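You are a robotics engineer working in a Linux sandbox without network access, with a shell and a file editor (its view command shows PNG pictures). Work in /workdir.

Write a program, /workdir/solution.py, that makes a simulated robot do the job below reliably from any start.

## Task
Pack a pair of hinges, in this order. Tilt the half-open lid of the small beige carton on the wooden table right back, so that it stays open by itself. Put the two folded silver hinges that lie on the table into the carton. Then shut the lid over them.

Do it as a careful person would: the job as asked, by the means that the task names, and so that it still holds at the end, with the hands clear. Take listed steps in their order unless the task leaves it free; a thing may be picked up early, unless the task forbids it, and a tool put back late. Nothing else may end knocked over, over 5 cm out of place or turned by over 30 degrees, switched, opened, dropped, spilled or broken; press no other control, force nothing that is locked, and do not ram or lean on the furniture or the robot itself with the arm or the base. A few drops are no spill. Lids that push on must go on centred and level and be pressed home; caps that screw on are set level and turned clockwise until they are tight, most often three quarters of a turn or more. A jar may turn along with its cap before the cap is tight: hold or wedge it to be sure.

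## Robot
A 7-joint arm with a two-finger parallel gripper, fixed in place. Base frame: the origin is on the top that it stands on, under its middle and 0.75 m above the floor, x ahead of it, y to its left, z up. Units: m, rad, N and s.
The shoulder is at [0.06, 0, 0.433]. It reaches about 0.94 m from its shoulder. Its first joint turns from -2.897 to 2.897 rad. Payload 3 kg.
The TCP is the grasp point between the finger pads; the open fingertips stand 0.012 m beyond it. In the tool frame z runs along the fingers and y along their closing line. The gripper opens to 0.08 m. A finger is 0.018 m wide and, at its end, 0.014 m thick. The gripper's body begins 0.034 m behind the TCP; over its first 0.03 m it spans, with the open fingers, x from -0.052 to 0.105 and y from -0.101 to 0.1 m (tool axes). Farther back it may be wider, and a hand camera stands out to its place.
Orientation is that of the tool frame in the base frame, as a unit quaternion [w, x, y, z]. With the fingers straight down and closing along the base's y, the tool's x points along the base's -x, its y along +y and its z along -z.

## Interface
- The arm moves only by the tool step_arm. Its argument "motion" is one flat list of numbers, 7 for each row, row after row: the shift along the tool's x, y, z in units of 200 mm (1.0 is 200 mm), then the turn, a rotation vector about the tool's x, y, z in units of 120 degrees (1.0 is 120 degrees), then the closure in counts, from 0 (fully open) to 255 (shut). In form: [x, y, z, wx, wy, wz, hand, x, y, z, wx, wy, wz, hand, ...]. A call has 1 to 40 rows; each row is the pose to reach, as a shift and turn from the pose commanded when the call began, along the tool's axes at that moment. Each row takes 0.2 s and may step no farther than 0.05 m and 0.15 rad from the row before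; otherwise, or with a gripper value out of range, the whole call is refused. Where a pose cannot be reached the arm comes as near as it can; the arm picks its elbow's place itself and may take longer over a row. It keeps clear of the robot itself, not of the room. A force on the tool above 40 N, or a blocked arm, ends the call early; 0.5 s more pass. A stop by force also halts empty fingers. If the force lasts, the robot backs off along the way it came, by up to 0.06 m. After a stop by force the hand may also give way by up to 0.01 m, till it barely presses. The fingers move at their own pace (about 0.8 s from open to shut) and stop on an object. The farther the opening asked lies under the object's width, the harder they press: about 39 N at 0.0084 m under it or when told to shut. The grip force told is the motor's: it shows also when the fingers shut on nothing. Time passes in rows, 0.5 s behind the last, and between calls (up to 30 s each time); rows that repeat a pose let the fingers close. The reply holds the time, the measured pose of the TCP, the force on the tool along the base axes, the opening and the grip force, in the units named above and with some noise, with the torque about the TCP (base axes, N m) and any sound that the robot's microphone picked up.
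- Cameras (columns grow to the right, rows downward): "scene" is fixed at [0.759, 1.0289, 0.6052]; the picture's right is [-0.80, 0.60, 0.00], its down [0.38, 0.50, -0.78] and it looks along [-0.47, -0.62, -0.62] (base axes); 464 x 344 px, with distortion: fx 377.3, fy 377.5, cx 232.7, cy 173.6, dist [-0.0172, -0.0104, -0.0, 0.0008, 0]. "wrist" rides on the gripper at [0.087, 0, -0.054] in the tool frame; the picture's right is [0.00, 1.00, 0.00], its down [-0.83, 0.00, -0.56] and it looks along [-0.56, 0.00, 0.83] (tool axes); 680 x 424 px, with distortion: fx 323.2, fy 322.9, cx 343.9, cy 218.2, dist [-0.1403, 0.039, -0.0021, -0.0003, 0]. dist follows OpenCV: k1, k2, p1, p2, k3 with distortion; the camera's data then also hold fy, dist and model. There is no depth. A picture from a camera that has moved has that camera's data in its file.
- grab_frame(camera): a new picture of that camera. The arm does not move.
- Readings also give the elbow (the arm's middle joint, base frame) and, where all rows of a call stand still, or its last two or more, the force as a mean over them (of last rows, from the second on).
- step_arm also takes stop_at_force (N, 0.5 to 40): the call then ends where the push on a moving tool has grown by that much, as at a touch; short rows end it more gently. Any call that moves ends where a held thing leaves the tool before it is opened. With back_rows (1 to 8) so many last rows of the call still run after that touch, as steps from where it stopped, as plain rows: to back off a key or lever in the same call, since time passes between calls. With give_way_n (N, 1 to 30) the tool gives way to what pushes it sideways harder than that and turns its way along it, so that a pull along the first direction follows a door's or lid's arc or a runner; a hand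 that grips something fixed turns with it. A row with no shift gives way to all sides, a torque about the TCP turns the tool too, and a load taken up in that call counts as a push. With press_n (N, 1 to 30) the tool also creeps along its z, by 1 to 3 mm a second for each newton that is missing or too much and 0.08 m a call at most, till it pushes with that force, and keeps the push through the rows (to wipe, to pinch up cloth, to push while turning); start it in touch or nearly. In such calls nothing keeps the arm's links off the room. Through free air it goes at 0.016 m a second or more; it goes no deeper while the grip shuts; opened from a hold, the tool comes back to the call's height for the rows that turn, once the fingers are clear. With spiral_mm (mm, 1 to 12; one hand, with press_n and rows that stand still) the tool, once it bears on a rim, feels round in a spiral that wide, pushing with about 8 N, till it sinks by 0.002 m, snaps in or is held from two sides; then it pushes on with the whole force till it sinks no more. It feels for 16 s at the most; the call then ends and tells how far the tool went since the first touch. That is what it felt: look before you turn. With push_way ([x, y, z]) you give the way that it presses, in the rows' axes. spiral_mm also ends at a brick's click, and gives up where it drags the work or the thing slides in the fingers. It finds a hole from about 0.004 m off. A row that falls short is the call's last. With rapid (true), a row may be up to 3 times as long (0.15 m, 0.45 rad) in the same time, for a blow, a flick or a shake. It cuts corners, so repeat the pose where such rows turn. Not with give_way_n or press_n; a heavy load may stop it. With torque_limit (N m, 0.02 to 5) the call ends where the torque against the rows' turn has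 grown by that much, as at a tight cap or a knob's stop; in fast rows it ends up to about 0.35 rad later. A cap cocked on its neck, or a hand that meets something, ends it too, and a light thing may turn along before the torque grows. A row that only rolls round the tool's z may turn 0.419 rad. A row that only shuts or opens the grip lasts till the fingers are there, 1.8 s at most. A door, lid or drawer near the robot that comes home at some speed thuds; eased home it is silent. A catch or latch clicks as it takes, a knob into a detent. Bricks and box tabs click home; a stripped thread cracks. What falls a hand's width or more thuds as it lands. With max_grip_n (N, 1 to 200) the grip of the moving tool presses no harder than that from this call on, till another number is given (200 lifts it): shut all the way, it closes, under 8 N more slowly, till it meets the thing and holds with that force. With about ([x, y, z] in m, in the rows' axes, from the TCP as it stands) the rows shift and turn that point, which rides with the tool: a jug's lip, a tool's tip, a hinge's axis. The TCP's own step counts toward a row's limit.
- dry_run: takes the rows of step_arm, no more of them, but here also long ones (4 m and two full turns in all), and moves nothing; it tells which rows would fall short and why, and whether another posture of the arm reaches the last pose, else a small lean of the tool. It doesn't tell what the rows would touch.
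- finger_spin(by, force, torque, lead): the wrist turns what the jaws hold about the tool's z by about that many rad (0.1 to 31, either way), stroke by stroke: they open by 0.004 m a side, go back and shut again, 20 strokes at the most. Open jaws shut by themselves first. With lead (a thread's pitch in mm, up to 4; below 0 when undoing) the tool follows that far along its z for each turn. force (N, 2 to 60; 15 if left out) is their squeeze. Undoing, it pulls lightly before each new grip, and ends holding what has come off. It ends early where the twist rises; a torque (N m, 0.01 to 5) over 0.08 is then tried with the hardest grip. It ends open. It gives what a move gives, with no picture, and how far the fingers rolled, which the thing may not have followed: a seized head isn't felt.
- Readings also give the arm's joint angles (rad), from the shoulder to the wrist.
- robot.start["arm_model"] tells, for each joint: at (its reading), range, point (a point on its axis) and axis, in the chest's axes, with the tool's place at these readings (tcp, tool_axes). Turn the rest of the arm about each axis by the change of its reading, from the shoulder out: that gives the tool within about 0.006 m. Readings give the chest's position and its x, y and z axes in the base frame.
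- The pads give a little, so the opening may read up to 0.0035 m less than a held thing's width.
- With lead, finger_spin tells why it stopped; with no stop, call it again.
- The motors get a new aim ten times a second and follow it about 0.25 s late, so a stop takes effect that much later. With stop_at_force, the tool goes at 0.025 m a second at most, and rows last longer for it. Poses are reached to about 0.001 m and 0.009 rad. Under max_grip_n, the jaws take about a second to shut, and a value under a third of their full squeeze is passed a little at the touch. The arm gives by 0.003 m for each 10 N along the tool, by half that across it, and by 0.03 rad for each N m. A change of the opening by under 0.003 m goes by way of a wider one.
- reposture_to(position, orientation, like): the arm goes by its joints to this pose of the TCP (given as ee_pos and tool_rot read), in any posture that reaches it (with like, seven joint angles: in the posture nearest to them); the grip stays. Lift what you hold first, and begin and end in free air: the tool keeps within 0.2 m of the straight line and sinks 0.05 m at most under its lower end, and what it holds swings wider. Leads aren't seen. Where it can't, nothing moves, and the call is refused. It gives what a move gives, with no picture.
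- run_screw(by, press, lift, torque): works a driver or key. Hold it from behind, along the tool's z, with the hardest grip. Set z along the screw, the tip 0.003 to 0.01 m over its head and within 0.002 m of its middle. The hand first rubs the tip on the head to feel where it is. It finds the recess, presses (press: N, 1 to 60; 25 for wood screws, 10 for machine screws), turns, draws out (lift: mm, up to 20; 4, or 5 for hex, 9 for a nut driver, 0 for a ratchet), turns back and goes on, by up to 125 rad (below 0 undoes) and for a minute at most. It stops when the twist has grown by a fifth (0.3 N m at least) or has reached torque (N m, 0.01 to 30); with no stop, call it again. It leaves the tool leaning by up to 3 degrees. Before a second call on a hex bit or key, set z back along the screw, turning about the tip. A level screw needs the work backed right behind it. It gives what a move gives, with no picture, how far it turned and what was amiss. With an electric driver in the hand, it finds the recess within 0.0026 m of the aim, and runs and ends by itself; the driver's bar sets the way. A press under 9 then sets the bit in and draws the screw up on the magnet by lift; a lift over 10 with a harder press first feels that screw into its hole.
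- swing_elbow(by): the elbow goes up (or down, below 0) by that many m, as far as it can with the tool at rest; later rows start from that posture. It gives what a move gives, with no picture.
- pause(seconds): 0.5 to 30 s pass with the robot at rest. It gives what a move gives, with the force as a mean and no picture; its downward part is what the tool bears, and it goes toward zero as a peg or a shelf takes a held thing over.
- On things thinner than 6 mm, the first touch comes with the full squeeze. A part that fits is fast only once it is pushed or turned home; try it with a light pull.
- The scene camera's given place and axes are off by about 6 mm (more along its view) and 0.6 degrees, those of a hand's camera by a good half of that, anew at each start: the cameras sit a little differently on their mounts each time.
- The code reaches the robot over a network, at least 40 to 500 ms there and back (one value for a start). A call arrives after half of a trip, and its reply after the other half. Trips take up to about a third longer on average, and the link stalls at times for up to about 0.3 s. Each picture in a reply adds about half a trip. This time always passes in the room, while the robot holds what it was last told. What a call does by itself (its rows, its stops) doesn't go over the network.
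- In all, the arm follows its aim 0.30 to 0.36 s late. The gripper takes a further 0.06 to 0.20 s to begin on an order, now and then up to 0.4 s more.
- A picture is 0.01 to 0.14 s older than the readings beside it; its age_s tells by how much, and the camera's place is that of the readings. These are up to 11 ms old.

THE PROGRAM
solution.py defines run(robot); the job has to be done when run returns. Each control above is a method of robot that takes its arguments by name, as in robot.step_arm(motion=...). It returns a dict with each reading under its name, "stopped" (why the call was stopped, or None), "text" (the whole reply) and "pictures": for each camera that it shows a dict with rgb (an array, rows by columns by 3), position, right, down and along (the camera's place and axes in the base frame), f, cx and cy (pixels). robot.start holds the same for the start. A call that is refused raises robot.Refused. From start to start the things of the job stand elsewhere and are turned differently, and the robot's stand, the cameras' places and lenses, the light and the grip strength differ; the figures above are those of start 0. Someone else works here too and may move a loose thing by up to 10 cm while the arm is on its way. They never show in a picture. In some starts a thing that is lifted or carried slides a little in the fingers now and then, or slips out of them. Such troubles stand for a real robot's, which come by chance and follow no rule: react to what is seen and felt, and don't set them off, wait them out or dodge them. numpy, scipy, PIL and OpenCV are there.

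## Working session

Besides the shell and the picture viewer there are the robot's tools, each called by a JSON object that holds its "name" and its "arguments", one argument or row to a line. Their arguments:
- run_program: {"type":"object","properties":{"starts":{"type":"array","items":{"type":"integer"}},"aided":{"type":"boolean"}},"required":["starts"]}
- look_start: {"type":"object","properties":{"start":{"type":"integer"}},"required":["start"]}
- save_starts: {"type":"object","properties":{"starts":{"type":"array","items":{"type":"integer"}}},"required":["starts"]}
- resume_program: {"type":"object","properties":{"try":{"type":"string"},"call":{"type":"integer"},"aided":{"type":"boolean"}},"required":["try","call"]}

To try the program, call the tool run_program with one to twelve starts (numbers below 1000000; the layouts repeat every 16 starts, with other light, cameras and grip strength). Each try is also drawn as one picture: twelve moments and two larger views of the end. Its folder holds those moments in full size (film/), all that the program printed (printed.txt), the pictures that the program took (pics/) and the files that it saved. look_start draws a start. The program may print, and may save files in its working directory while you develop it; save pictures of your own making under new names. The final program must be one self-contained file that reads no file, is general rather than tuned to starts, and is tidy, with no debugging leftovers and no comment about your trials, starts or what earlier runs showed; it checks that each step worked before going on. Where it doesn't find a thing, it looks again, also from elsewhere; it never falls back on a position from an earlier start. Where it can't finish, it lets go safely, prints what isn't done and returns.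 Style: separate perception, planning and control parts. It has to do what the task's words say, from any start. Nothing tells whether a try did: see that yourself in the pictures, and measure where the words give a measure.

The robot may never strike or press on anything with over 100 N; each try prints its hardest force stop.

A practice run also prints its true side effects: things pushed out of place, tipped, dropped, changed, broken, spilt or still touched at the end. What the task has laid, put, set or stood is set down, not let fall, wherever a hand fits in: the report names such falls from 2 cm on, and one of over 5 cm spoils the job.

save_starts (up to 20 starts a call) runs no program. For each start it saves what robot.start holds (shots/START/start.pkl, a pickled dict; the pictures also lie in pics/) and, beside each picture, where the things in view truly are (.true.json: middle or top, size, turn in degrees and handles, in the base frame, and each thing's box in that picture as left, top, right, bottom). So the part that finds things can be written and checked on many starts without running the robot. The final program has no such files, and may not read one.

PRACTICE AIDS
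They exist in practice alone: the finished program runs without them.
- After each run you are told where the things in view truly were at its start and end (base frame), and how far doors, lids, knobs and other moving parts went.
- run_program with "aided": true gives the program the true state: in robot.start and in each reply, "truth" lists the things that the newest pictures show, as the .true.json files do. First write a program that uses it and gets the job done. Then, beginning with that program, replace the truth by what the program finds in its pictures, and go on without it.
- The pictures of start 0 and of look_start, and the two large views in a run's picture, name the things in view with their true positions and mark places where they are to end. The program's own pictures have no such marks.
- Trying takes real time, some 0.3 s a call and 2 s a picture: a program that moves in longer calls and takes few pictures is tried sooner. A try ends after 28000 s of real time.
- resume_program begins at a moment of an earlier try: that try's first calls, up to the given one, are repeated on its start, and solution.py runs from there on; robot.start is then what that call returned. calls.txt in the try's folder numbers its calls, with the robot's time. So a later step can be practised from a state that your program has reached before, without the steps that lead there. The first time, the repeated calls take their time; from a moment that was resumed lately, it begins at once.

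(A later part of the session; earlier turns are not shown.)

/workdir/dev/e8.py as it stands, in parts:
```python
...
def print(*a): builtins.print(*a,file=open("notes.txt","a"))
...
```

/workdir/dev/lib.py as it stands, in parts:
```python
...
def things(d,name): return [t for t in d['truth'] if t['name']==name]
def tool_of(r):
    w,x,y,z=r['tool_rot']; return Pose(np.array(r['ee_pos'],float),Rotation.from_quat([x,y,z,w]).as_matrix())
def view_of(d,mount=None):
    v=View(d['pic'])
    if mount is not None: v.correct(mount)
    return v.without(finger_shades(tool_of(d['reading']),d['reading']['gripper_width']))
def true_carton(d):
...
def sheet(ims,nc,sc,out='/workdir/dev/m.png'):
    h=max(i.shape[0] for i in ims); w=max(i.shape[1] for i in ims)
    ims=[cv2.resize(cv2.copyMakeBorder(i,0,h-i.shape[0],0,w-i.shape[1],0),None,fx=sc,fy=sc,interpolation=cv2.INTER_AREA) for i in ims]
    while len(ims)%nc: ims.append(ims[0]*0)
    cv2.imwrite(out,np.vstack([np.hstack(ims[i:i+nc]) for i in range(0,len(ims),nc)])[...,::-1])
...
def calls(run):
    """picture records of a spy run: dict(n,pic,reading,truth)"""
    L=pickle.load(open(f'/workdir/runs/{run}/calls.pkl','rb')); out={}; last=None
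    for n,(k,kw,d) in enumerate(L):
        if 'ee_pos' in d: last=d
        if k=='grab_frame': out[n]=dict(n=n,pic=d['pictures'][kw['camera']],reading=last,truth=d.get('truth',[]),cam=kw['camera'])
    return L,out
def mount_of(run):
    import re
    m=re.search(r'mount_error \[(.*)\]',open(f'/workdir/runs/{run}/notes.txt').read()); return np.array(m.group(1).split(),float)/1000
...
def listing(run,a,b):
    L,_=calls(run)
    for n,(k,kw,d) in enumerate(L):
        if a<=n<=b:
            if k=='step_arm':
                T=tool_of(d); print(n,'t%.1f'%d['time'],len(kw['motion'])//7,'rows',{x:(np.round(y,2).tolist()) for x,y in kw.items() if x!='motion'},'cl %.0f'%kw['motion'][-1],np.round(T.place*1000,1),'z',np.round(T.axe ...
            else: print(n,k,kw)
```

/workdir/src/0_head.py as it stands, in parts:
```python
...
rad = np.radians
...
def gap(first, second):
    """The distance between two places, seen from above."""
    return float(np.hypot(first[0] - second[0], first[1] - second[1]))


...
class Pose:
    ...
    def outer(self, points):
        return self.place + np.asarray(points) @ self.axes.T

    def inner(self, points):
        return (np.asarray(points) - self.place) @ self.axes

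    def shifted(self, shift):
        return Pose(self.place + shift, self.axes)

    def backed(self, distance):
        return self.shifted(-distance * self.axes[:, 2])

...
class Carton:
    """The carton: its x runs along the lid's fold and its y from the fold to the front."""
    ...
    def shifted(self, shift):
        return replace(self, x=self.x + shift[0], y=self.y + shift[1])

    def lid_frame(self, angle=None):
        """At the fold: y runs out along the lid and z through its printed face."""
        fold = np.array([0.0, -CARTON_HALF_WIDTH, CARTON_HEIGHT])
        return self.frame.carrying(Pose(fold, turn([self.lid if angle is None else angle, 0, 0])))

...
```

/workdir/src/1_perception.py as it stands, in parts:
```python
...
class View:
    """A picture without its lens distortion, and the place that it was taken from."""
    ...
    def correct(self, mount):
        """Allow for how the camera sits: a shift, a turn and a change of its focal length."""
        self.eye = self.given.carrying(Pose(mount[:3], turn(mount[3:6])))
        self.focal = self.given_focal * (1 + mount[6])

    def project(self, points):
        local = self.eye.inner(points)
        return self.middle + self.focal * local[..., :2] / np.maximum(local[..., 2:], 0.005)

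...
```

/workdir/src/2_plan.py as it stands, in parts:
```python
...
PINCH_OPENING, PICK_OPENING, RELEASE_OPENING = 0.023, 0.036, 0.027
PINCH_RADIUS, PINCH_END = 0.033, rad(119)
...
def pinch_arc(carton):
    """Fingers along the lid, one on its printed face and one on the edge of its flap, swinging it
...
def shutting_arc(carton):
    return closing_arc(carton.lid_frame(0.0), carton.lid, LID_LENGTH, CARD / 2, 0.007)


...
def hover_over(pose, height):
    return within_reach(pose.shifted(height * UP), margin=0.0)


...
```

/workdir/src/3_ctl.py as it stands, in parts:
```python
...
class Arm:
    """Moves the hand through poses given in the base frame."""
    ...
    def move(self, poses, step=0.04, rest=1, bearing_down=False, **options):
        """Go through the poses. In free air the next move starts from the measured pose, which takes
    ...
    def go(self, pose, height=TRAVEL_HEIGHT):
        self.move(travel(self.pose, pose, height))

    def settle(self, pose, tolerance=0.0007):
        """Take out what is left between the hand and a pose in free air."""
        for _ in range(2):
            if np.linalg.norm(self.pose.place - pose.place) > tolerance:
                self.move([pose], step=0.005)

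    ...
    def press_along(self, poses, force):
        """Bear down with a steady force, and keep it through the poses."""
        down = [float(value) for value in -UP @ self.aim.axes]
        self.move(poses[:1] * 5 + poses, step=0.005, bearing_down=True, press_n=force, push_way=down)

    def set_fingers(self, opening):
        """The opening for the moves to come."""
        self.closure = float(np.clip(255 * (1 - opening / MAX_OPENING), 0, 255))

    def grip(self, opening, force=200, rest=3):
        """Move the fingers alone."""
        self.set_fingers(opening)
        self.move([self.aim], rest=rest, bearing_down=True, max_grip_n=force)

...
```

{"name": "run_program", "arguments": {
  "starts": [1,6,10,12],
  "aided": true
}}

```text
start 1: the program ran to its end; ended at 231 s after 93 calls; force stops 0; side effects: none; picture: runs/014_start1/film.png
truly, at the start (base frame, m): carton lid middle [0.395, 0.312, 0.045], turned to 65.0 degrees (shut 0.0, open 150.0); butt hinge middle [0.561, 0.489, 0.003], turned 66.0 degrees; hinge carton top [0.389, 0.318, 0.001], turned -135.0 degrees; butt hinge middle [0.27, 0.301, 0.003], turned 125.0 degrees; hinge carton middle [0.389, 0.318, 0.014], turned -135.0 degrees; twin electrodes middle [0.525, -0.03, 0.135], slid to -0.0 (shut 0.0, open 0.031); hinge leaf middle [0.271, 0.299, 0.005], turned to 180.0 degrees (shut 180.0, open 0.0); hinge leaf middle [0.56, 0.487, 0.005], turned to 180.0 degrees (shut 180.0, open 0.0); welding shuttle middle [0.472, -0.033, 0.028], slid to 0.0 (shut 0.0, open 0.105)
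truly, at the end (base frame, m): carton lid middle [0.382, 0.328, 0.027], turned to -0.0 degrees (shut 0.0, open 150.0); hinge carton top [0.384, 0.326, 0.001], turned -136.0 degrees; hinge carton middle [0.384, 0.326, 0.014], turned -136.0 degrees; twin electrodes middle [0.525, -0.03, 0.135], slid to -0.0 (shut 0.0, open 0.031); welding shuttle middle [0.472, -0.033, 0.028], slid to 0.0 (shut 0.0, open 0.105)
truly, parts that move: carton lid turns from 0 (shut) to 150 (open) degrees: 65 at the start, -0 to 150 on the way, -0 at the end; twin electrodes slides from 0 (shut) to 31 (open) mm: -0 at the start, -0 to -0 on the way, -0 at the end; hinge leaf turns from 180 (shut) to 0 (open) degrees: 180 at the start, 180 to 180 on the way, 180 at the end; hinge leaf turns from 180 (shut) to 0 (open) degrees: 180 at the start, 180 to 180 on the way, 180 at the end; welding shuttle slides from 0 (shut) to 105 (open) mm: 0 at the start, 0 to 0 on the way, 0 at the end; hinge leaf turns from 180 (shut) to 0 (open) degrees: 180 at the start, 180 to 180 on the way, 180 at the end; hinge leaf turns from 180 (shut) to 0 (open) degrees: 177.2 at the start, 177.2 to 177.2 on the way, 177.2 at the end; hinge leaf turns from 180 (shut) to 0 (open) degrees: 177.2 at the start, 177.2 to 177.2 on the way, 177.2 at the end
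Both hinges are in the carton and its lid is shut.

start 6: the program ran to its end; ended at 510 s after 205 calls; force stops 0; side effects: none; picture: runs/014_start6/film.png
truly, at the start (base frame, m): carton lid middle [0.395, 0.312, 0.045], turned to 65.0 degrees (shut 0.0, open 150.0); butt hinge middle [0.542, 0.662, 0.003], turned 131.0 degrees; hinge carton top [0.389, 0.318, 0.001], turned -135.0 degrees; butt hinge middle [0.336, 0.259, 0.003], turned 52.0 degrees; hinge leaf middle [0.335, 0.258, 0.005], turned to 180.0 degrees (shut 180.0, open 0.0); hinge carton middle [0.389, 0.318, 0.014], turned -135.0 degrees
truly, at the end (base frame, m): carton lid middle [0.412, 0.298, 0.037], turned to 150.0 degrees (shut 0.0, open 150.0); hinge carton top [0.388, 0.322, 0.001], turned -135.0 degrees; butt hinge middle [0.389, 0.323, 0.009], turned 138.0 degrees; hinge leaf middle [0.39, 0.322, 0.011], turned to 179.3 degrees (shut 180.0, open 0.0); hinge carton middle [0.388, 0.322, 0.014], turned -135.0 degrees; twin electrodes middle [0.525, -0.03, 0.135], slid to -0.0 (shut 0.0, open 0.031)
truly, parts that move: carton lid turns from 0 (shut) to 150 (open) degrees: 65 at the start, 63.7 to 150 on the way, 150 at the end; hinge leaf turns from 180 (shut) to 0 (open) degrees: 180 at the start, 173.5 to 180 on the way, 179.3 at the end; hinge leaf turns from 180 (shut) to 0 (open) degrees: 180 at the start, 180 to 180 on the way, 180 at the end; hinge leaf turns from 180 (shut) to 0 (open) degrees: 180 at the start, 180 to 180 on the way, 180 at the end; twin electrodes slides from 0 (shut) to 31 (open) mm: -0 at the start, -0 to -0 on the way, -0 at the end; welding shuttle slides from 0 (shut) to 105 (open) mm: 0 at the start, 0 to 0 on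 the way, 0 at the end; hinge leaf turns from 180 (shut) to 0 (open) degrees: 173.1 at the start, 173.1 to 173.1 on the way, 173.1 at the end; hinge leaf turns from 180 (shut) to 0 (open) degrees: 173.1 at the start, 173.1 to 173.1 on the way, 173.1 at the end
Trying again: the arm fell short
Stopped: a hinge could not be put into the carton.
Not done: put both hinges in, shut the lid.

start 10: the program ran to its end; ended at 214 s after 93 calls; force stops 0; side effects: none; picture: runs/014_start10/film.png
truly, at the start (base frame, m): carton lid middle [0.395, 0.312, 0.045], turned to 65.0 degrees (shut 0.0, open 150.0); butt hinge middle [0.3, 0.428, 0.003], turned -57.0 degrees; hinge carton top [0.389, 0.318, 0.001], turned -135.0 degrees; butt hinge middle [0.28, 0.264, 0.003], turned 37.0 degrees; hinge leaf middle [0.299, 0.43, 0.005], turned to 180.0 degrees (shut 180.0, open 0.0); hinge leaf middle [0.278, 0.263, 0.005], turned to 180.0 degrees (shut 180.0, open 0.0); hinge carton middle [0.389, 0.318, 0.014], turned -135.0 degrees
truly, at the end (base frame, m): carton lid middle [0.379, 0.325, 0.027], turned to -0.0 degrees (shut 0.0, open 150.0); hinge carton top [0.381, 0.323, 0.001], turned -135.0 degrees; hinge carton middle [0.381, 0.323, 0.014], turned -135.0 degrees; twin electrodes middle [0.525, -0.03, 0.135], slid to -0.0 (shut 0.0, open 0.031); welding shuttle middle [0.472, -0.033, 0.028], slid to 0.0 (shut 0.0, open 0.105)
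truly, parts that move: carton lid turns from 0 (shut) to 150 (open) degrees: 65 at the start, -0 to 150 on the way, -0 at the end; hinge leaf turns from 180 (shut) to 0 (open) degrees: 180 at the start, 180 to 180 on the way, 180 at the end; hinge leaf turns from 180 (shut) to 0 (open) degrees: 180 at the start, 180 to 180 on the way, 180 at the end; hinge leaf turns from 180 (shut) to 0 (open) degrees: 180 at the start, 180 to 180 on the way, 180 at the end; twin electrodes slides from 0 (shut) to 31 (open) mm: -0 at the start, -0 to -0 on the way, -0 at the end; welding shuttle slides from 0 (shut) to 105 (open) mm: 0 at the start, 0 to 0 on the way, 0 at the end; hinge leaf turns from 180 (shut) to 0 (open) degrees: 178 at the start, 178 to 178 on the way, 178 at the end; hinge leaf turns from 180 (shut) to 0 (open) degrees: 177.9 at the start, 177.9 to 177.9 on the way, 177.9 at the end
Both hinges are in the carton and its lid is shut.

start 12: the program ran to its end; ended at 310 s after 123 calls; force stops 2, the hardest at 40 N; side effects: carton was pushed out of place; carton was dropped, not set down; picture: runs/014_start12/film.png
truly, at the start (base frame, m): carton lid middle [0.55, -0.059, 0.045], turned to 65.0 degrees (shut 0.0, open 150.0); butt hinge middle [0.742, -0.14, 0.003], turned 163.0 degrees; hinge carton top [0.55, -0.05, 0.001], turned 180.0 degrees; butt hinge middle [0.3, 0.01, 0.003], turned 134.0 degrees; twin electrodes middle [0.4, -0.393, 0.135], slid to -0.0 (shut 0.0, open 0.031); bench welder main switch middle [0.233, -0.444, 0.106], turned to 0.0 degrees (shut 0.0, open 90.0); bench welder heat dial middle [0.165, -0.444, 0.106], turned to 0.0 degrees (shut -50.0, open 50.0); welding shuttle middle [0.36,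 -0.357, 0.028], slid to 0.0 (shut 0.0, open 0.105); bench welder counter reset button middle [0.097, -0.446, 0.107], slid to -0.0 (shut 0.0, open 0.003); steel flap blank middle [0.125, -0.325, 0.001], turned -159.0 degrees; steel flap blank middle [0.026, -0.292, 0.001], turned 167.0 degrees; hinge leaf middle [0.301, 0.009, 0.005], turned to 180.0 degrees (shut 180.0, open 0.0); hinge carton middle [0.55, -0.05, 0.014], turned 180.0 degrees; steel flap blank middle [-0.08, -0.312, 0.001], turned -142.0 degrees
truly, at the end (base frame, m): carton lid middle [0.818, -0.303, 0.04], turned to 39.9 degrees (shut 0.0, open 150.0); butt hinge middle [0.742, -0.14, 0.003], turned 163.0 degrees; hinge carton top [0.819, -0.304, 0.001], turned 34.0 degrees; butt hinge middle [0.3, 0.01, 0.003], turned 134.0 degrees; bench welder weld button middle [0.16, -0.51, 0.211], slid to -0.0 (shut 0.0, open 0.005); twin electrodes middle [0.4, -0.393, 0.135], slid to -0.0 (shut 0.0, open 0.031); bench welder main switch middle [0.233, -0.444, 0.106], turned to 0.0 degrees (shut 0.0, open 90.0)
truly, parts that move: carton lid turns from 0 (shut) to 150 (open) degrees: 65 at the start, 34.3 to 121.7 on the way, 39.9 at the end; twin electrodes slides from 0 (shut) to 31 (open) mm: -0 at the start, -0 to -0 on the way, -0 at the end; bench welder main switch turns from 0 (shut) to 90 (open) degrees: 0 at the start, 0 to 0 on the way, 0 at the end; bench welder heat dial turns from -50 (shut) to 50 (open) degrees: 0 at the start, 0 to 0 on the way, 0 at the end; welding shuttle slides from 0 (shut) to 105 (open) mm: 0 at the start, 0 to 0 on the way, 0 at the end; bench welder counter reset button slides from 0 (shut) to 3 (open) mm: -0 at the start, -0 to -0 on the way, -0 at the end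; hinge leaf turns from 180 (shut) to 0 (open) degrees: 180 at the start, 180 to 180 on the way, 180 at the end; hinge leaf turns from 180 (shut) to 0 (open) degrees: 180 at the start, 180 to 180 on the way, 180 at the end
Trying again: stopped in row 16: the force on the tool passed its limit at 40 N (the readings are from after the stop); the commanded pose is now the measured one
Stopped: the carton was lost from sight.
Not done: open the lid, put both hinges in, shut the lid.
```

```bash
cd /workdir && cut -c1-200 runs/014_start12/notes.txt | head -40; python - <<'E'
exec(open('/workdir/dev/lib.py').read())
listing('014_start12',15,42)
E
```

```text
find_carton  (call 0, t=0)
      truth 3 [([0.55, -0.05], 0.0)] [65.0] [([0.742, -0.14, 0.003], 73.0, 0), ([0.3, 0.01, 0.003], 44.0, 0)] 
      truth 5 [([0.55, -0.05], 0.0)] [65.0] [([0.742, -0.14, 0.003], 73.0, 0), ([0.3, 0.01, 0.003], 44.0, 0)] 
    things_on_table [C(0.5477,-0.0527,359.9,lid 57.3) [H(0.7405,-0.1411,73.3) H(0.2992,0.0066,43.6)]]
      truth 7 [([0.55, -0.05], 0.0)] [65.0] [([0.742, -0.14, 0.003], 73.0, 0), ([0.3, 0.01, 0.003], 44.0, 0)] 
      truth 9 [([0.55, -0.05], 0.0)] [65.0] [([0.742, -0.14, 0.003], 73.0, 0), ([0.3, 0.01, 0.003], 44.0, 0)] 
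      truth 11 [([0.55, -0.05], 0.0)] [65.0] [([0.742, -0.14, 0.003], 73.0, 0), ([0.3, 0.01, 0.003], 44.0, 0)] 
    mount_error [-0.5  1.3 -0.7 -2.9 -1.1  3.1 10.1]
      truth 13 [([0.55, -0.05], 0.0)] [65.0] [([0.742, -0.14, 0.003], 73.0, 0), ([0.3, 0.01, 0.003], 44.0, 0)] 
      truth 15 [([0.55, -0.05], 0.0)] [65.0] [([0.742, -0.14, 0.003], 73.0, 0), ([0.3, 0.01, 0.003], 44.0, 0)] 
    carton_in C(0.5500,-0.0499,359.8,lid 64.0)
swing_lid  (call 15, t=45)
      truth 17 [([0.55, -0.05], 0.0)] [65.0] [([0.742, -0.14, 0.003], 73.0, 0), ([0.3, 0.01, 0.003], 44.0, 0)] 
    carton_in C(0.5494,-0.0498,359.6,lid 64.6)
      truth 27 [([0.532, -0.073], 56.0)] [121.0] [([0.742, -0.14, 0.003], 73.0, 0), ([0.3, 0.01, 0.003], 44.0, 0)] 
      truth 29 [([0.531, -0.038], -32.0)] [121.0] [([0.742, -0.14, 0.003], 73.0, 0), ([0.3, 0.01, 0.003], 44.0, 0)] 
    carton_in None
find_carton  (call 29, t=78)
      truth 31 [([0.548, -0.127], -96.0)] [121.1] [([0.742, -0.14, 0.003], 73.0, 0), ([0.3, 0.01, 0.003], 44.0, 0)] 
      truth 33 [([0.567, 0.068], -96.0)] [121.2] [([0.742, -0.14, 0.003], 73.0, 0), ([0.3, 0.01, 0.003], 44.0, 0)] 
    things_on_table [None [H(0.3018,0.0091,43.9) H(0.7403,-0.1400,73.6)]]
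      truth 36 [([0.373, -0.371], -131.0)] [121.2] [([0.742, -0.14, 0.003], 73.0, 0), ([0.3, 0.01, 0.003], 44.0, 0)] 
      truth 38 [([0.505, -0.219], -131.0)] [121.3] [([0.742, -0.14, 0.003], 73.0, 0), ([0.3, 0.01, 0.003], 44.0, 0)] 
    things_on_table [None [H(0.3014,0.0071,44.8)]]
      truth 40 [([0.329, -0.061], -86.0)] [121.3] [([0.742, -0.14, 0.003], 73.0, 0), ([0.3, 0.01, 0.003], 44.0, 0)] 
      truth 42 [([0.314, 0.139], -86.0)] [121.4] [([0.742, -0.14, 0.003], 73.0, 0), ([0.3, 0.01, 0.003], 44.0, 0)] 
    things_on_table [None [H(0.7385,-0.1408,74.0)]]
      truth 44 [([0.751, -0.203], -101.0)] [121.4] [([0.742, -0.14, 0.003], 73.0, 0), ([0.3, 0.01, 0.003], 44.0, 0)] 
      truth 46 [([0.786, -0.007], -100.0)] [121.5] [([0.742, -0.14, 0.003], 73.0, 0), ([0.3, 0.01, 0.003], 44.0, 0)] 
    things_on_table [None [H(0.3036,0.0092,43.6)]]
      truth 48 [([-0.032, -0.538], 178.0)] [121.6] [([0.742, -0.14, 0.003], 73.0, 0), ([0.3, 0.01, 0.003], 44.0, 0)] 
      truth 50 [([0.169, -0.54], 178.0)] [121.6] [([0.742, -0.14, 0.003], 73.0, 0), ([0.3, 0.01, 0.003], 44.0, 0)] 
    things_on_table [None []]
      truth 52 [([-0.167, -0.38], 159.0)] [121.7] [([0.742, -0.14, 0.003], 73.0, 0), ([0.3, 0.01, 0.003], 44.0, 0)] 
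      truth 54 [([0.019, -0.453], 159.0)] [121.7] [([0.742, -0.14, 0.003], 73.0, 0), ([0.3, 0.01, 0.003], 44.0, 0)] 
    things_on_table [None [H(0.2962,0.0037,43.5)]]
      ! call 55 stopped in row 14: the force on the tool passed its limit at 40 N (the [-2.5, 0.5, 5.6]
      ! call 56 heard: thud
      truth 57 [([0.819, -0.304], -146.0)] [39.9] [([0.742, -0.14, 0.003], 73.0, 0), ([0.3, 0.01, 0.003], 44.0, 0)] 
      truth 59 [([0.819, -0.304], -146.0)] [39.9] [([0.742, -0.14, 0.003], 73.0, 0), ([0.3, 0.01, 0.003], 44.0, 0)] 
15 grab_frame {'camera': 'wrist'}
16 t49.3 9 rows {} cl 182 [549.8 -33.   86.6] z [-0.01 -0.44 -0.9 ] F [0.6, -0.5, 0.5] w 0.0232 0.0 
17 grab_frame {'camera': 'wrist'}
18 t51.8 3 rows {} cl 182 [549.3 -40.7  74.6] z [-0.   -0.42 -0.91] F [0.3, 0.5, 0.0] w 0.0232 0.1 
19 t53.8 5 rows {'stop_at_force': 5} cl 182 [549.5 -48.2  55.3] z [-0.01 -0.43 -0.9 ] F [-0.2, 0.1, -0.4] w 0.0232 0.2 
20 t55.2 2 rows {} cl 182 [549.6 -50.8  55.2] z [-0.01 -0.43 -0.9 ] F [-0.7, -0.6, 0.2] w 0.0232 0.0 
21 t56.5 2 rows {} cl 182 [549.  -49.3  55. ] z [ 0.01 -0.43 -0.9 ] F [0.6, -0.4, -0.6] w 0.0232 0.1 
22 t59.7 6 rows {'max_grip_n': 8} cl 255 [549.  -49.3  55.2] z [ 0.   -0.43 -0.9 ] F [-0.4, -0.7, 1.3] w 0.0086 8.3 
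23 t65.8 26 rows {'press_n': 4, 'push_way': [0.01, 0.43, 0.9]} cl 255 [550.4 -79.8  56.7] z [ 0.    0.48 -0.87] F [0.7, -2.5, 8.0] w 0.008 5.7 
24 t68.2 4 rows {'max_grip_n': 200} cl 191 [550.3 -79.6  56.9] z [ 0.    0.49 -0.87] F [-0.6, -1.5, 0.9] w 0.0198 0.1 
25 t69.5 2 rows {} cl 191 [550.5 -94.9  84. ] z [ 0.    0.49 -0.87] F [-0.1, 0.2, -0.5] w 0.0198 0.0 
26 t72.7 11 rows {} cl 182 [535.2 -75.7 141.7] z [-0.01 -0.   -1.  ] F [0.4, -1.0, 0.3] w 0.0226 0.0 
27 grab_frame {'camera': 'wrist'}
28 t77.6 17 rows {} cl 182 [527.2 -41.8 140.3] z [ 0.  0. -1.] F [0.3, 0.5, -0.5] w 0.0226 0.0 
29 grab_frame {'camera': 'wrist'}
30 t84.4 22 rows {} cl 182 [ 537.6 -171.1  430.3] z [ 0.07  0.71 -0.71] F [0.2, 0.7, -0.6] w 0.0226 0.0 
31 grab_frame {'camera': 'wrist'}
32 t87.6 9 rows {} cl 182 [559.4  53.6 428.2] z [ 0.02  0.26 -0.97] F [-0.2, -0.4, 0.0] w 0.0226 0.0 
33 grab_frame {'camera': 'wrist'}
34 grab_frame {'camera': 'scene'}
35 t95.4 16 rows {} cl 182 [ 339.5 -401.   430.7] z [ 0.46  0.54 -0.71] F [0.0, -0.4, 0.4] w 0.0226 0.0 
36 grab_frame {'camera': 'wrist'}
37 t98.7 9 rows {} cl 182 [ 489.5 -227.4  430.9] z [ 0.17  0.2  -0.97] F [0.1, -0.3, -1.0] w 0.0226 0.1 
38 grab_frame {'camera': 'wrist'}
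39 t104.6 15 rows {} cl 182 [ 325.3 -105.9  429.6] z [-0.05  0.7  -0.71] F [-0.2, -0.6, 0.1] w 0.0226 0.0 
40 grab_frame {'camera': 'wrist'}
41 t107.9 9 rows {} cl 182 [309.  123.3 430.1] z [-0.02  0.26 -0.97] F [-0.7, 0.7, -0.3] w 0.0226 0.1 
42 grab_frame {'camera': 'wrist'}
```

View /workdir/runs/014_start12/film.png

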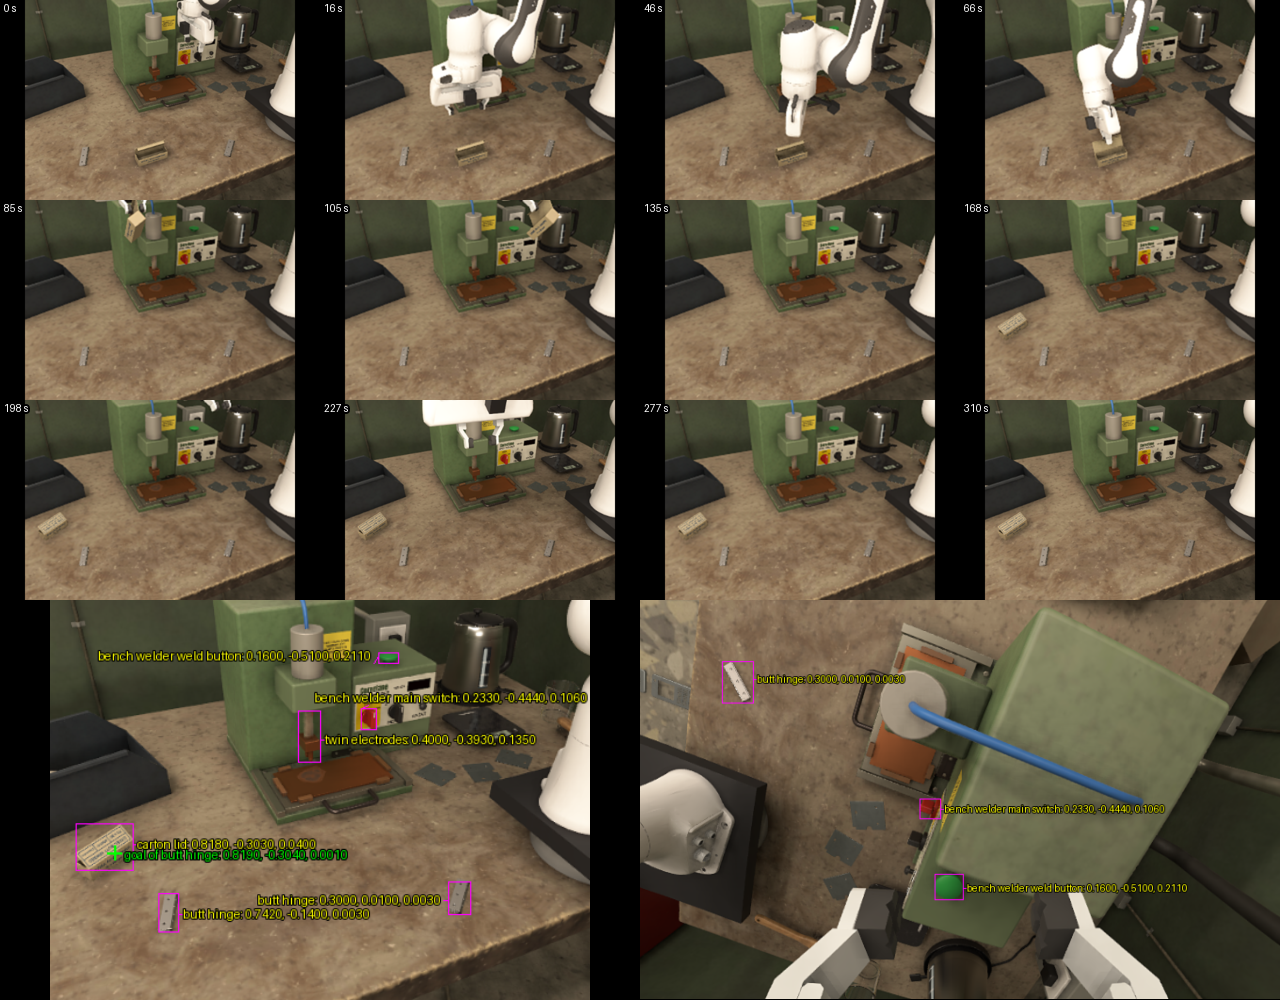

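```bash
cd /workdir && python - <<'E'
exec(open('/workdir/dev/lib.py').read())
L,P=calls('014_start12')
ims=[P[n]['pic']['rgb'] for n in (17,27,29,54)]
sheet(ims,2,1.0)
for n in (17,27): print([t for t in P[n]['truth'] if t['name'] in('carton lid','hinge carton')]); T=tool_of(P[n]['reading']); l=things(P[n],'carton lid')[0]; print(T.inner(np.array([l['pivot'],l['handles'][0]]))*1000)
listing('014_start12',52,58)
E
cut -c1-200 runs/014_start6/notes.txt | grep -v truth | head -120
```

```text
[{'name': 'carton lid', 'centre': [0.55, -0.059, 0.045], 'handles': [[0.55, -0.053, 0.059]], 'moves': 'turns', 'axis': [1.0, 0.0, 0.0], 'pivot': [0.55, -0.067, 0.027], 'now': 65.0, 'shut_open': [0.0, 150.0]}, {'name': 'hinge carton', 'top': [0.55, -0.05, 0.001], 'size': [0.091, 0.031], 'yaw': 180.0}, {'name': 'hinge carton', 'centre': [0.55, -0.05, 0.014], 'size': [0.095, 0.034, 0.027], 'yaw': 180.0, 'tilt': 0, 'foot_top_z': [0.0, 0.027]}]
[[-0.56 -4.28 68.48]
 [-0.36 -5.8  33.59]]
[{'name': 'carton lid', 'centre': [0.532, -0.073, 0.128], 'handles': [[0.532, -0.073, 0.143]], 'moves': 'turns', 'axis': [0.56, 0.83, -0.01], 'pivot': [0.533, -0.073, 0.109], 'now': 121.0, 'shut_open': [0.0, 150.0]}, {'name': 'hinge carton', 'top': [0.532, -0.073, 0.077], 'size': [0.091, 0.031], 'yaw': -124.0}, {'name': 'hinge carton', 'centre': [0.526, -0.069, 0.088], 'size': [0.095, 0.034, 0.027], 'yaw': -124.0, 'tilt': 33, 'foot_top_z': [0.067, 0.109]}]
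[[-1.17  3.25 32.7 ]
 [-0.43  4.17 -1.29]]
52 grab_frame {'camera': 'wrist'}
53 t138.2 9 rows {} cl 182 [   6.8 -440.3  426.9] z [ 0.24 -0.09 -0.97] F [-0.6, 0.1, 0.6] w 0.0226 0.1 
54 grab_frame {'camera': 'wrist'}
55 t143.7 17 rows {} cl 182 [ 395.7 -536.5  441.8] z [ 0.4   0.39 -0.83] F [-2.5, 0.5, 5.6] w 0.0227 0.1 stopped in row 14: the force on the tool
56 t147.1 12 rows {} cl 182 [ 557.7 -238.5  431.6] z [ 0.16  0.69 -0.7 ] F [-0.2, 0.2, 0.7] w 0.0227 0.0 
57 grab_frame {'camera': 'wrist'}
58 t150.4 9 rows {} cl 182 [603.  -13.2 430.2] z [ 0.06  0.25 -0.97] F [0.3, 0.5, -0.1] w 0.0227 0.0 
find_carton  (call 0, t=0)
    things_on_table [C(0.3810,0.3169,44.4,lid 65.8) [H(0.5354,0.6607,40.8)]]
    mount_error [ 2.9  2.6 -1.1 -2.8  3.5 -1.6  3.8]
    carton_in C(0.3883,0.3190,44.9,lid 65.1)
swing_lid  (call 15, t=42)
    carton_in C(0.3879,0.3187,44.9,lid 65.0)
    carton_in C(0.3871,0.3215,44.8,lid 121.7)
press_lid  (call 27, t=72)
    carton_in C(0.3871,0.3219,45.5,lid 152.1)
sight_hinge  (call 33, t=88)
    carton_in C(0.3881,0.3224,46.8,lid 150.0)
pick  (call 35, t=92)
    touch_down 0.00058
lay_in  (call 43, t=108)
    follow [P(0.0266,-0.0000,0.0206 p16) 0.898]
    carton_in C(0.3879,0.3224,45.6,lid 150.0)
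    touch_down -0.000217
    follow [P(0.0259,-0.0000,0.0207 p16) 0.688]
    carton_in C(0.3882,0.3224,45.9,lid 150.0)
release  (call 49, t=123)
    carton_in C(0.3876,0.3221,45.3,lid 150.0)
    steel_on [0.00132 0]
find_hinges  (call 53, t=131)
    things_on_table [C(0.4053,0.3028,44.6,lid 85.2) [H(0.3345,0.2609,141.9) H(0.3888,0.3266,45.5)]]
sight_hinge  (call 57, t=142)
    carton_in C(0.3869,0.3214,45.5,lid 150.0)
pick  (call 59, t=148)
    touch_down 0.000219
lay_in  (call 66, t=159)
    follow [P(0.0287,-0.0002,0.0173 p12) 0.874]
    carton_in C(0.3879,0.3224,45.4,lid 150.0)
    touch_down 0.000161
    follow [P(0.0277,-0.0005,0.0197 p13) 0.861]
    carton_in C(0.3882,0.3225,46.0,lid 150.0)
release  (call 73, t=175)
let_go  (call 76, t=183)
find_hinges  (call 78, t=187)
    things_on_table [C(0.4075,0.3010,44.6,lid 81.5) [H(0.3871,0.3266,47.0)]]
sight_hinge  (call 82, t=196)
    carton_in C(0.3867,0.3211,45.8,lid 150.0)
find_hinges  (call 84, t=204)
    things_on_table [C(0.4071,0.3004,44.2,lid 81.8) [H(0.3865,0.3265,44.6)]]
sight_hinge  (call 88, t=212)
    carton_in C(0.3871,0.3213,45.5,lid 150.0)
find_hinges  (call 90, t=220)
    things_on_table [C(0.4081,0.2993,44.4,lid 75.7) [H(0.3912,0.3212,46.1)]]
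sight_hinge  (call 94, t=229)
    carton_in C(0.3872,0.3215,45.5,lid 150.0)
find_hinges  (call 96, t=236)
    things_on_table [None [H(0.3874,0.3270,46.6)]]
    things_on_table [C(0.4081,0.3004,45.9,lid 74.1) [H(0.3879,0.3250,47.2)]]
sight_hinge  (call 105, t=256)
    carton_in C(0.3871,0.3214,45.4,lid 150.0)
find_hinges  (call 107, t=264)
    things_on_table [None [H(0.3868,0.3264,47.3)]]
    things_on_table [C(0.4079,0.3004,45.7,lid 75.0) [H(0.3882,0.3252,47.5)]]
sight_hinge  (call 116, t=284)
    carton_in C(0.3868,0.3210,45.5,lid 150.0)
find_hinges  (call 118, t=292)
    things_on_table [C(0.4079,0.3008,45.8,lid 82.5) [H(0.3871,0.3269,46.7)]]
sight_hinge  (call 122, t=301)
    carton_in C(0.3868,0.3213,45.6,lid 150.0)
find_hinges  (call 124, t=308)
    things_on_table [None [H(0.3875,0.3270,45.1)]]
    things_on_table [C(0.4085,0.2995,226.3,lid 32.0) [H(0.3880,0.3253,47.5)]]
sight_hinge  (call 133, t=328)
    carton_in C(0.3868,0.3214,45.4,lid 150.0)
find_hinges  (call 135, t=335)
    things_on_table [C(0.4077,0.3007,44.3,lid 82.2) [H(0.3865,0.3257,46.7)]]
sight_hinge  (call 139, t=344)
    carton_in C(0.3865,0.3214,45.5,lid 150.0)
find_hinges  (call 141, t=352)
    things_on_table [None [H(0.3863,0.3263,46.7)]]
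    things_on_table [C(0.4083,0.3010,45.5,lid 74.1) [H(0.3879,0.3253,47.1)]]
sight_hinge  (call 150, t=371)
    carton_in C(0.3869,0.3212,45.6,lid 150.0)
find_hinges  (call 152, t=378)
    things_on_table [None [H(0.3873,0.3269,46.4)]]
    things_on_table [C(0.4083,0.3006,45.6,lid 73.9) [H(0.3885,0.3255,47.4)]]
sight_hinge  (call 161, t=398)
    carton_in C(0.3871,0.3213,45.5,lid 150.0)
find_hinges  (call 163, t=405)
    things_on_table [None [H(0.3876,0.3267,46.3)]]
    things_on_table [C(0.4080,0.3004,45.7,lid 73.5) [H(0.3879,0.3253,46.9)]]
sight_hinge  (call 172, t=425)
    carton_in C(0.3870,0.3213,45.6,lid 150.0)
find_hinges  (call 174, t=432)
    things_on_table [C(0.4072,0.3014,43.8,lid 82.7) [H(0.3871,0.3260,46.6)]]
sight_hinge  (call 178, t=442)
    carton_in C(0.3870,0.3214,45.7,lid 150.0)
find_hinges  (call 180, t=450)
    things_on_table [None [H(0.3871,0.3270,46.6)]]
    things_on_table [C(0.4084,0.3011,45.8,lid 73.5) [H(0.3873,0.3245,47.0)]]
sight_hinge  (call 189, t=469)
    carton_in C(0.3870,0.3214,45.5,lid 150.0)
find_hinges  (call 191, t=477)
    things_on_table [None [H(0.3870,0.3274,47.4)]]
    things_on_table [C(0.4082,0.3006,45.6,lid 73.3) [H(0.3872,0.3243,47.3)]]
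sight_hinge  (call 200, t=497)
    carton_in C(0.3870,0.3213,45.5,lid 150.0)
let_go  (call 202, t=504)
```

View /workdir/dev/m.png

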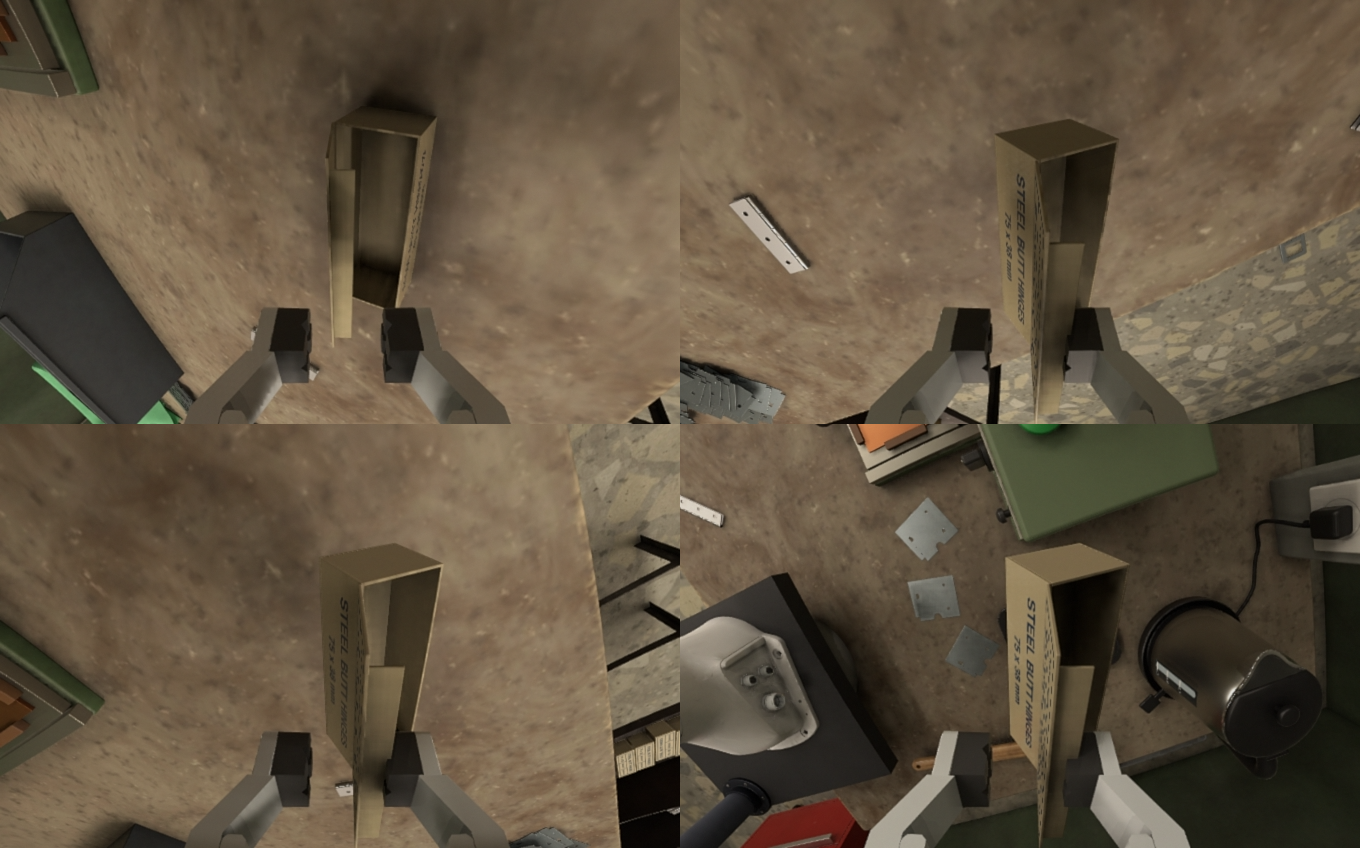

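```bash
cd /workdir && python - <<'E'
exec(open('/workdir/dev/lib.py').read())
L,P=calls('014_start12'); m=mount_of('014_start12')
ims=[]
for d in (dict(pic=L[0][2]['pictures']['wrist'],reading=L[0][2]),P[17],P[27]):
    v=View(d['pic']); v.correct(m); T=tool_of(d['reading']); w=d['reading']['gripper_width']
    pic=d['pic']; rgb=pic['rgb'].astype(np.float32)
    lens=np.array([[pic['f'],0,pic['cx']],[0,pic['fy'],pic['cy']],[0,0,1]]); pad=lens+np.array([[0,0,40],[0,0,40],[0,0,0]])
    S=8; c=v.project(T.outer([0,w/2,0])); K=np.array([[pic['f']*S,0,(v.middle[0]-c[0])*S+300],[0,pic['fy']*S,(v.middle[1]-c[1])*S+400],[0,0,1]])
    im=cv2.remap(rgb,*cv2.initUndistortRectifyMap(lens,np.array(pic['dist']),None,K,(600,800),cv2.CV_32FC1),cv2.INTER_CUBIC); im=(np.clip(im/255,0,1)**0.55*255).astype(np.uint8)
    for z in (-8,-4,0,4,8,12):
        p=((v.project(T.outer([0.009,w/2+0.005,z/1000]))-c)*S+[300,400]).astype(int); cv2.circle(im,tuple(p),3,(0,255,0),-1); cv2.putText(im,str(z),tuple(p+[8,4]),0,0.6,(0,255,0),1)
        p=((v.project(T.outer([-0.009,w/2,z/1000]))-c)*S+[300,400]).astype(int); cv2.circle(im,tuple(p),2,(255,0,0),-1)
    ims.append(im)
sheet(ims,3,0.8)
E
```

```text
(no output)
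```

View /workdir/dev/m.png

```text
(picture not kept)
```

```bash
cd /workdir && cat > dev/e10.py <<'E'

def things(d,name): return [t for t in d['truth'] if t['name']==name]
def run(robot):
    global PINCH_RADIUS
    arm=Arm(robot); rng=np.random.default_rng(1)
    def truth(d=None):
        d=d or robot.grab_frame(camera='wrist')
        c=[t for t in things(d,'hinge carton') if 'centre' in t][0]; l=things(d,'carton lid')[0]
        return Carton(c['centre'][0],c['centre'][1],rad(c['yaw'])+np.pi,rad(l['now'])),c['foot_top_z'][1]>0.031
    C,_=truth(robot.start)
    for radius in (0.030,0.0315,0.033,0.036,0.0285,0.024):
        out=[]
        for k in range(4):
            PINCH_RADIUS=radius
            arm.set_fingers(PINCH_OPENING); arc=pinch_arc(C)
            if radius<0.027: arc=[p.shifted(0.0037*C.lid_frame(a).axes[:,2]) for p,a in zip(arc,np.linspace(C.lid,PINCH_END,len(arc)))]; a0=pinch_arc(C)[0]
            else: a0=arc[0]
            arm.go(a0.backed(0.035)); arm.move([a0.backed(0.022)],step=0.01); arm.move([a0],step=0.004); arm.settle(a0)
            if radius<0.027: arm.move([arc[0]],step=0.005)
            arm.grip(0.0,force=8,rest=5); w=arm.opening
            arm.press_along(arc,4); w2=arm.opening; F=arm.reading['contact_force'][2]
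            arm.grip(0.02 if radius>0.027 else 0.03); end=arm.pose; arm.move([end.backed(0.035)])
            D,stuck=truth(); note=''
            if stuck:
                note=' STUCK'
                arm.move([end],step=0.005); arm.move([end.backed(-0.004)],step=0.002); note+=' F%.1f'%arm.reading['contact_force'][2]; arm.grip(0.03); arm.move([end.backed(0.035)])
                D,stuck=truth(); note+=' still' if stuck else ' freed'
                if stuck: print(radius,out,note); return
            out.append('%.0f>%.0f w%.1f/%.1f F%.0f d%.0f%s'%(np.degrees(C.lid),np.degrees(D.lid),w*1e3,w2*1e3,F,1e3*gap(C.place,D.place),note))
            C=D
            arc=shutting_arc(C); n=int(round((C.lid-rad(65))/C.lid*(len(arc)-2)))+2
            arm.set_fingers(0); arm.go(hover_over(arc[0],0.02)); arm.move(arc[:n],step=0.005); arm.move([hover_over(arm.pose,0.05)])
            C,_=truth()
            if C.lid<rad(52): print(radius,out,'low',np.degrees(C.lid)); return
        print(radius,' | '.join(out))
E
cat src/0_head.py src/1_perception.py src/2_plan.py src/3_ctl.py dev/e10.py > solution.py
```

```text
(no output)
```

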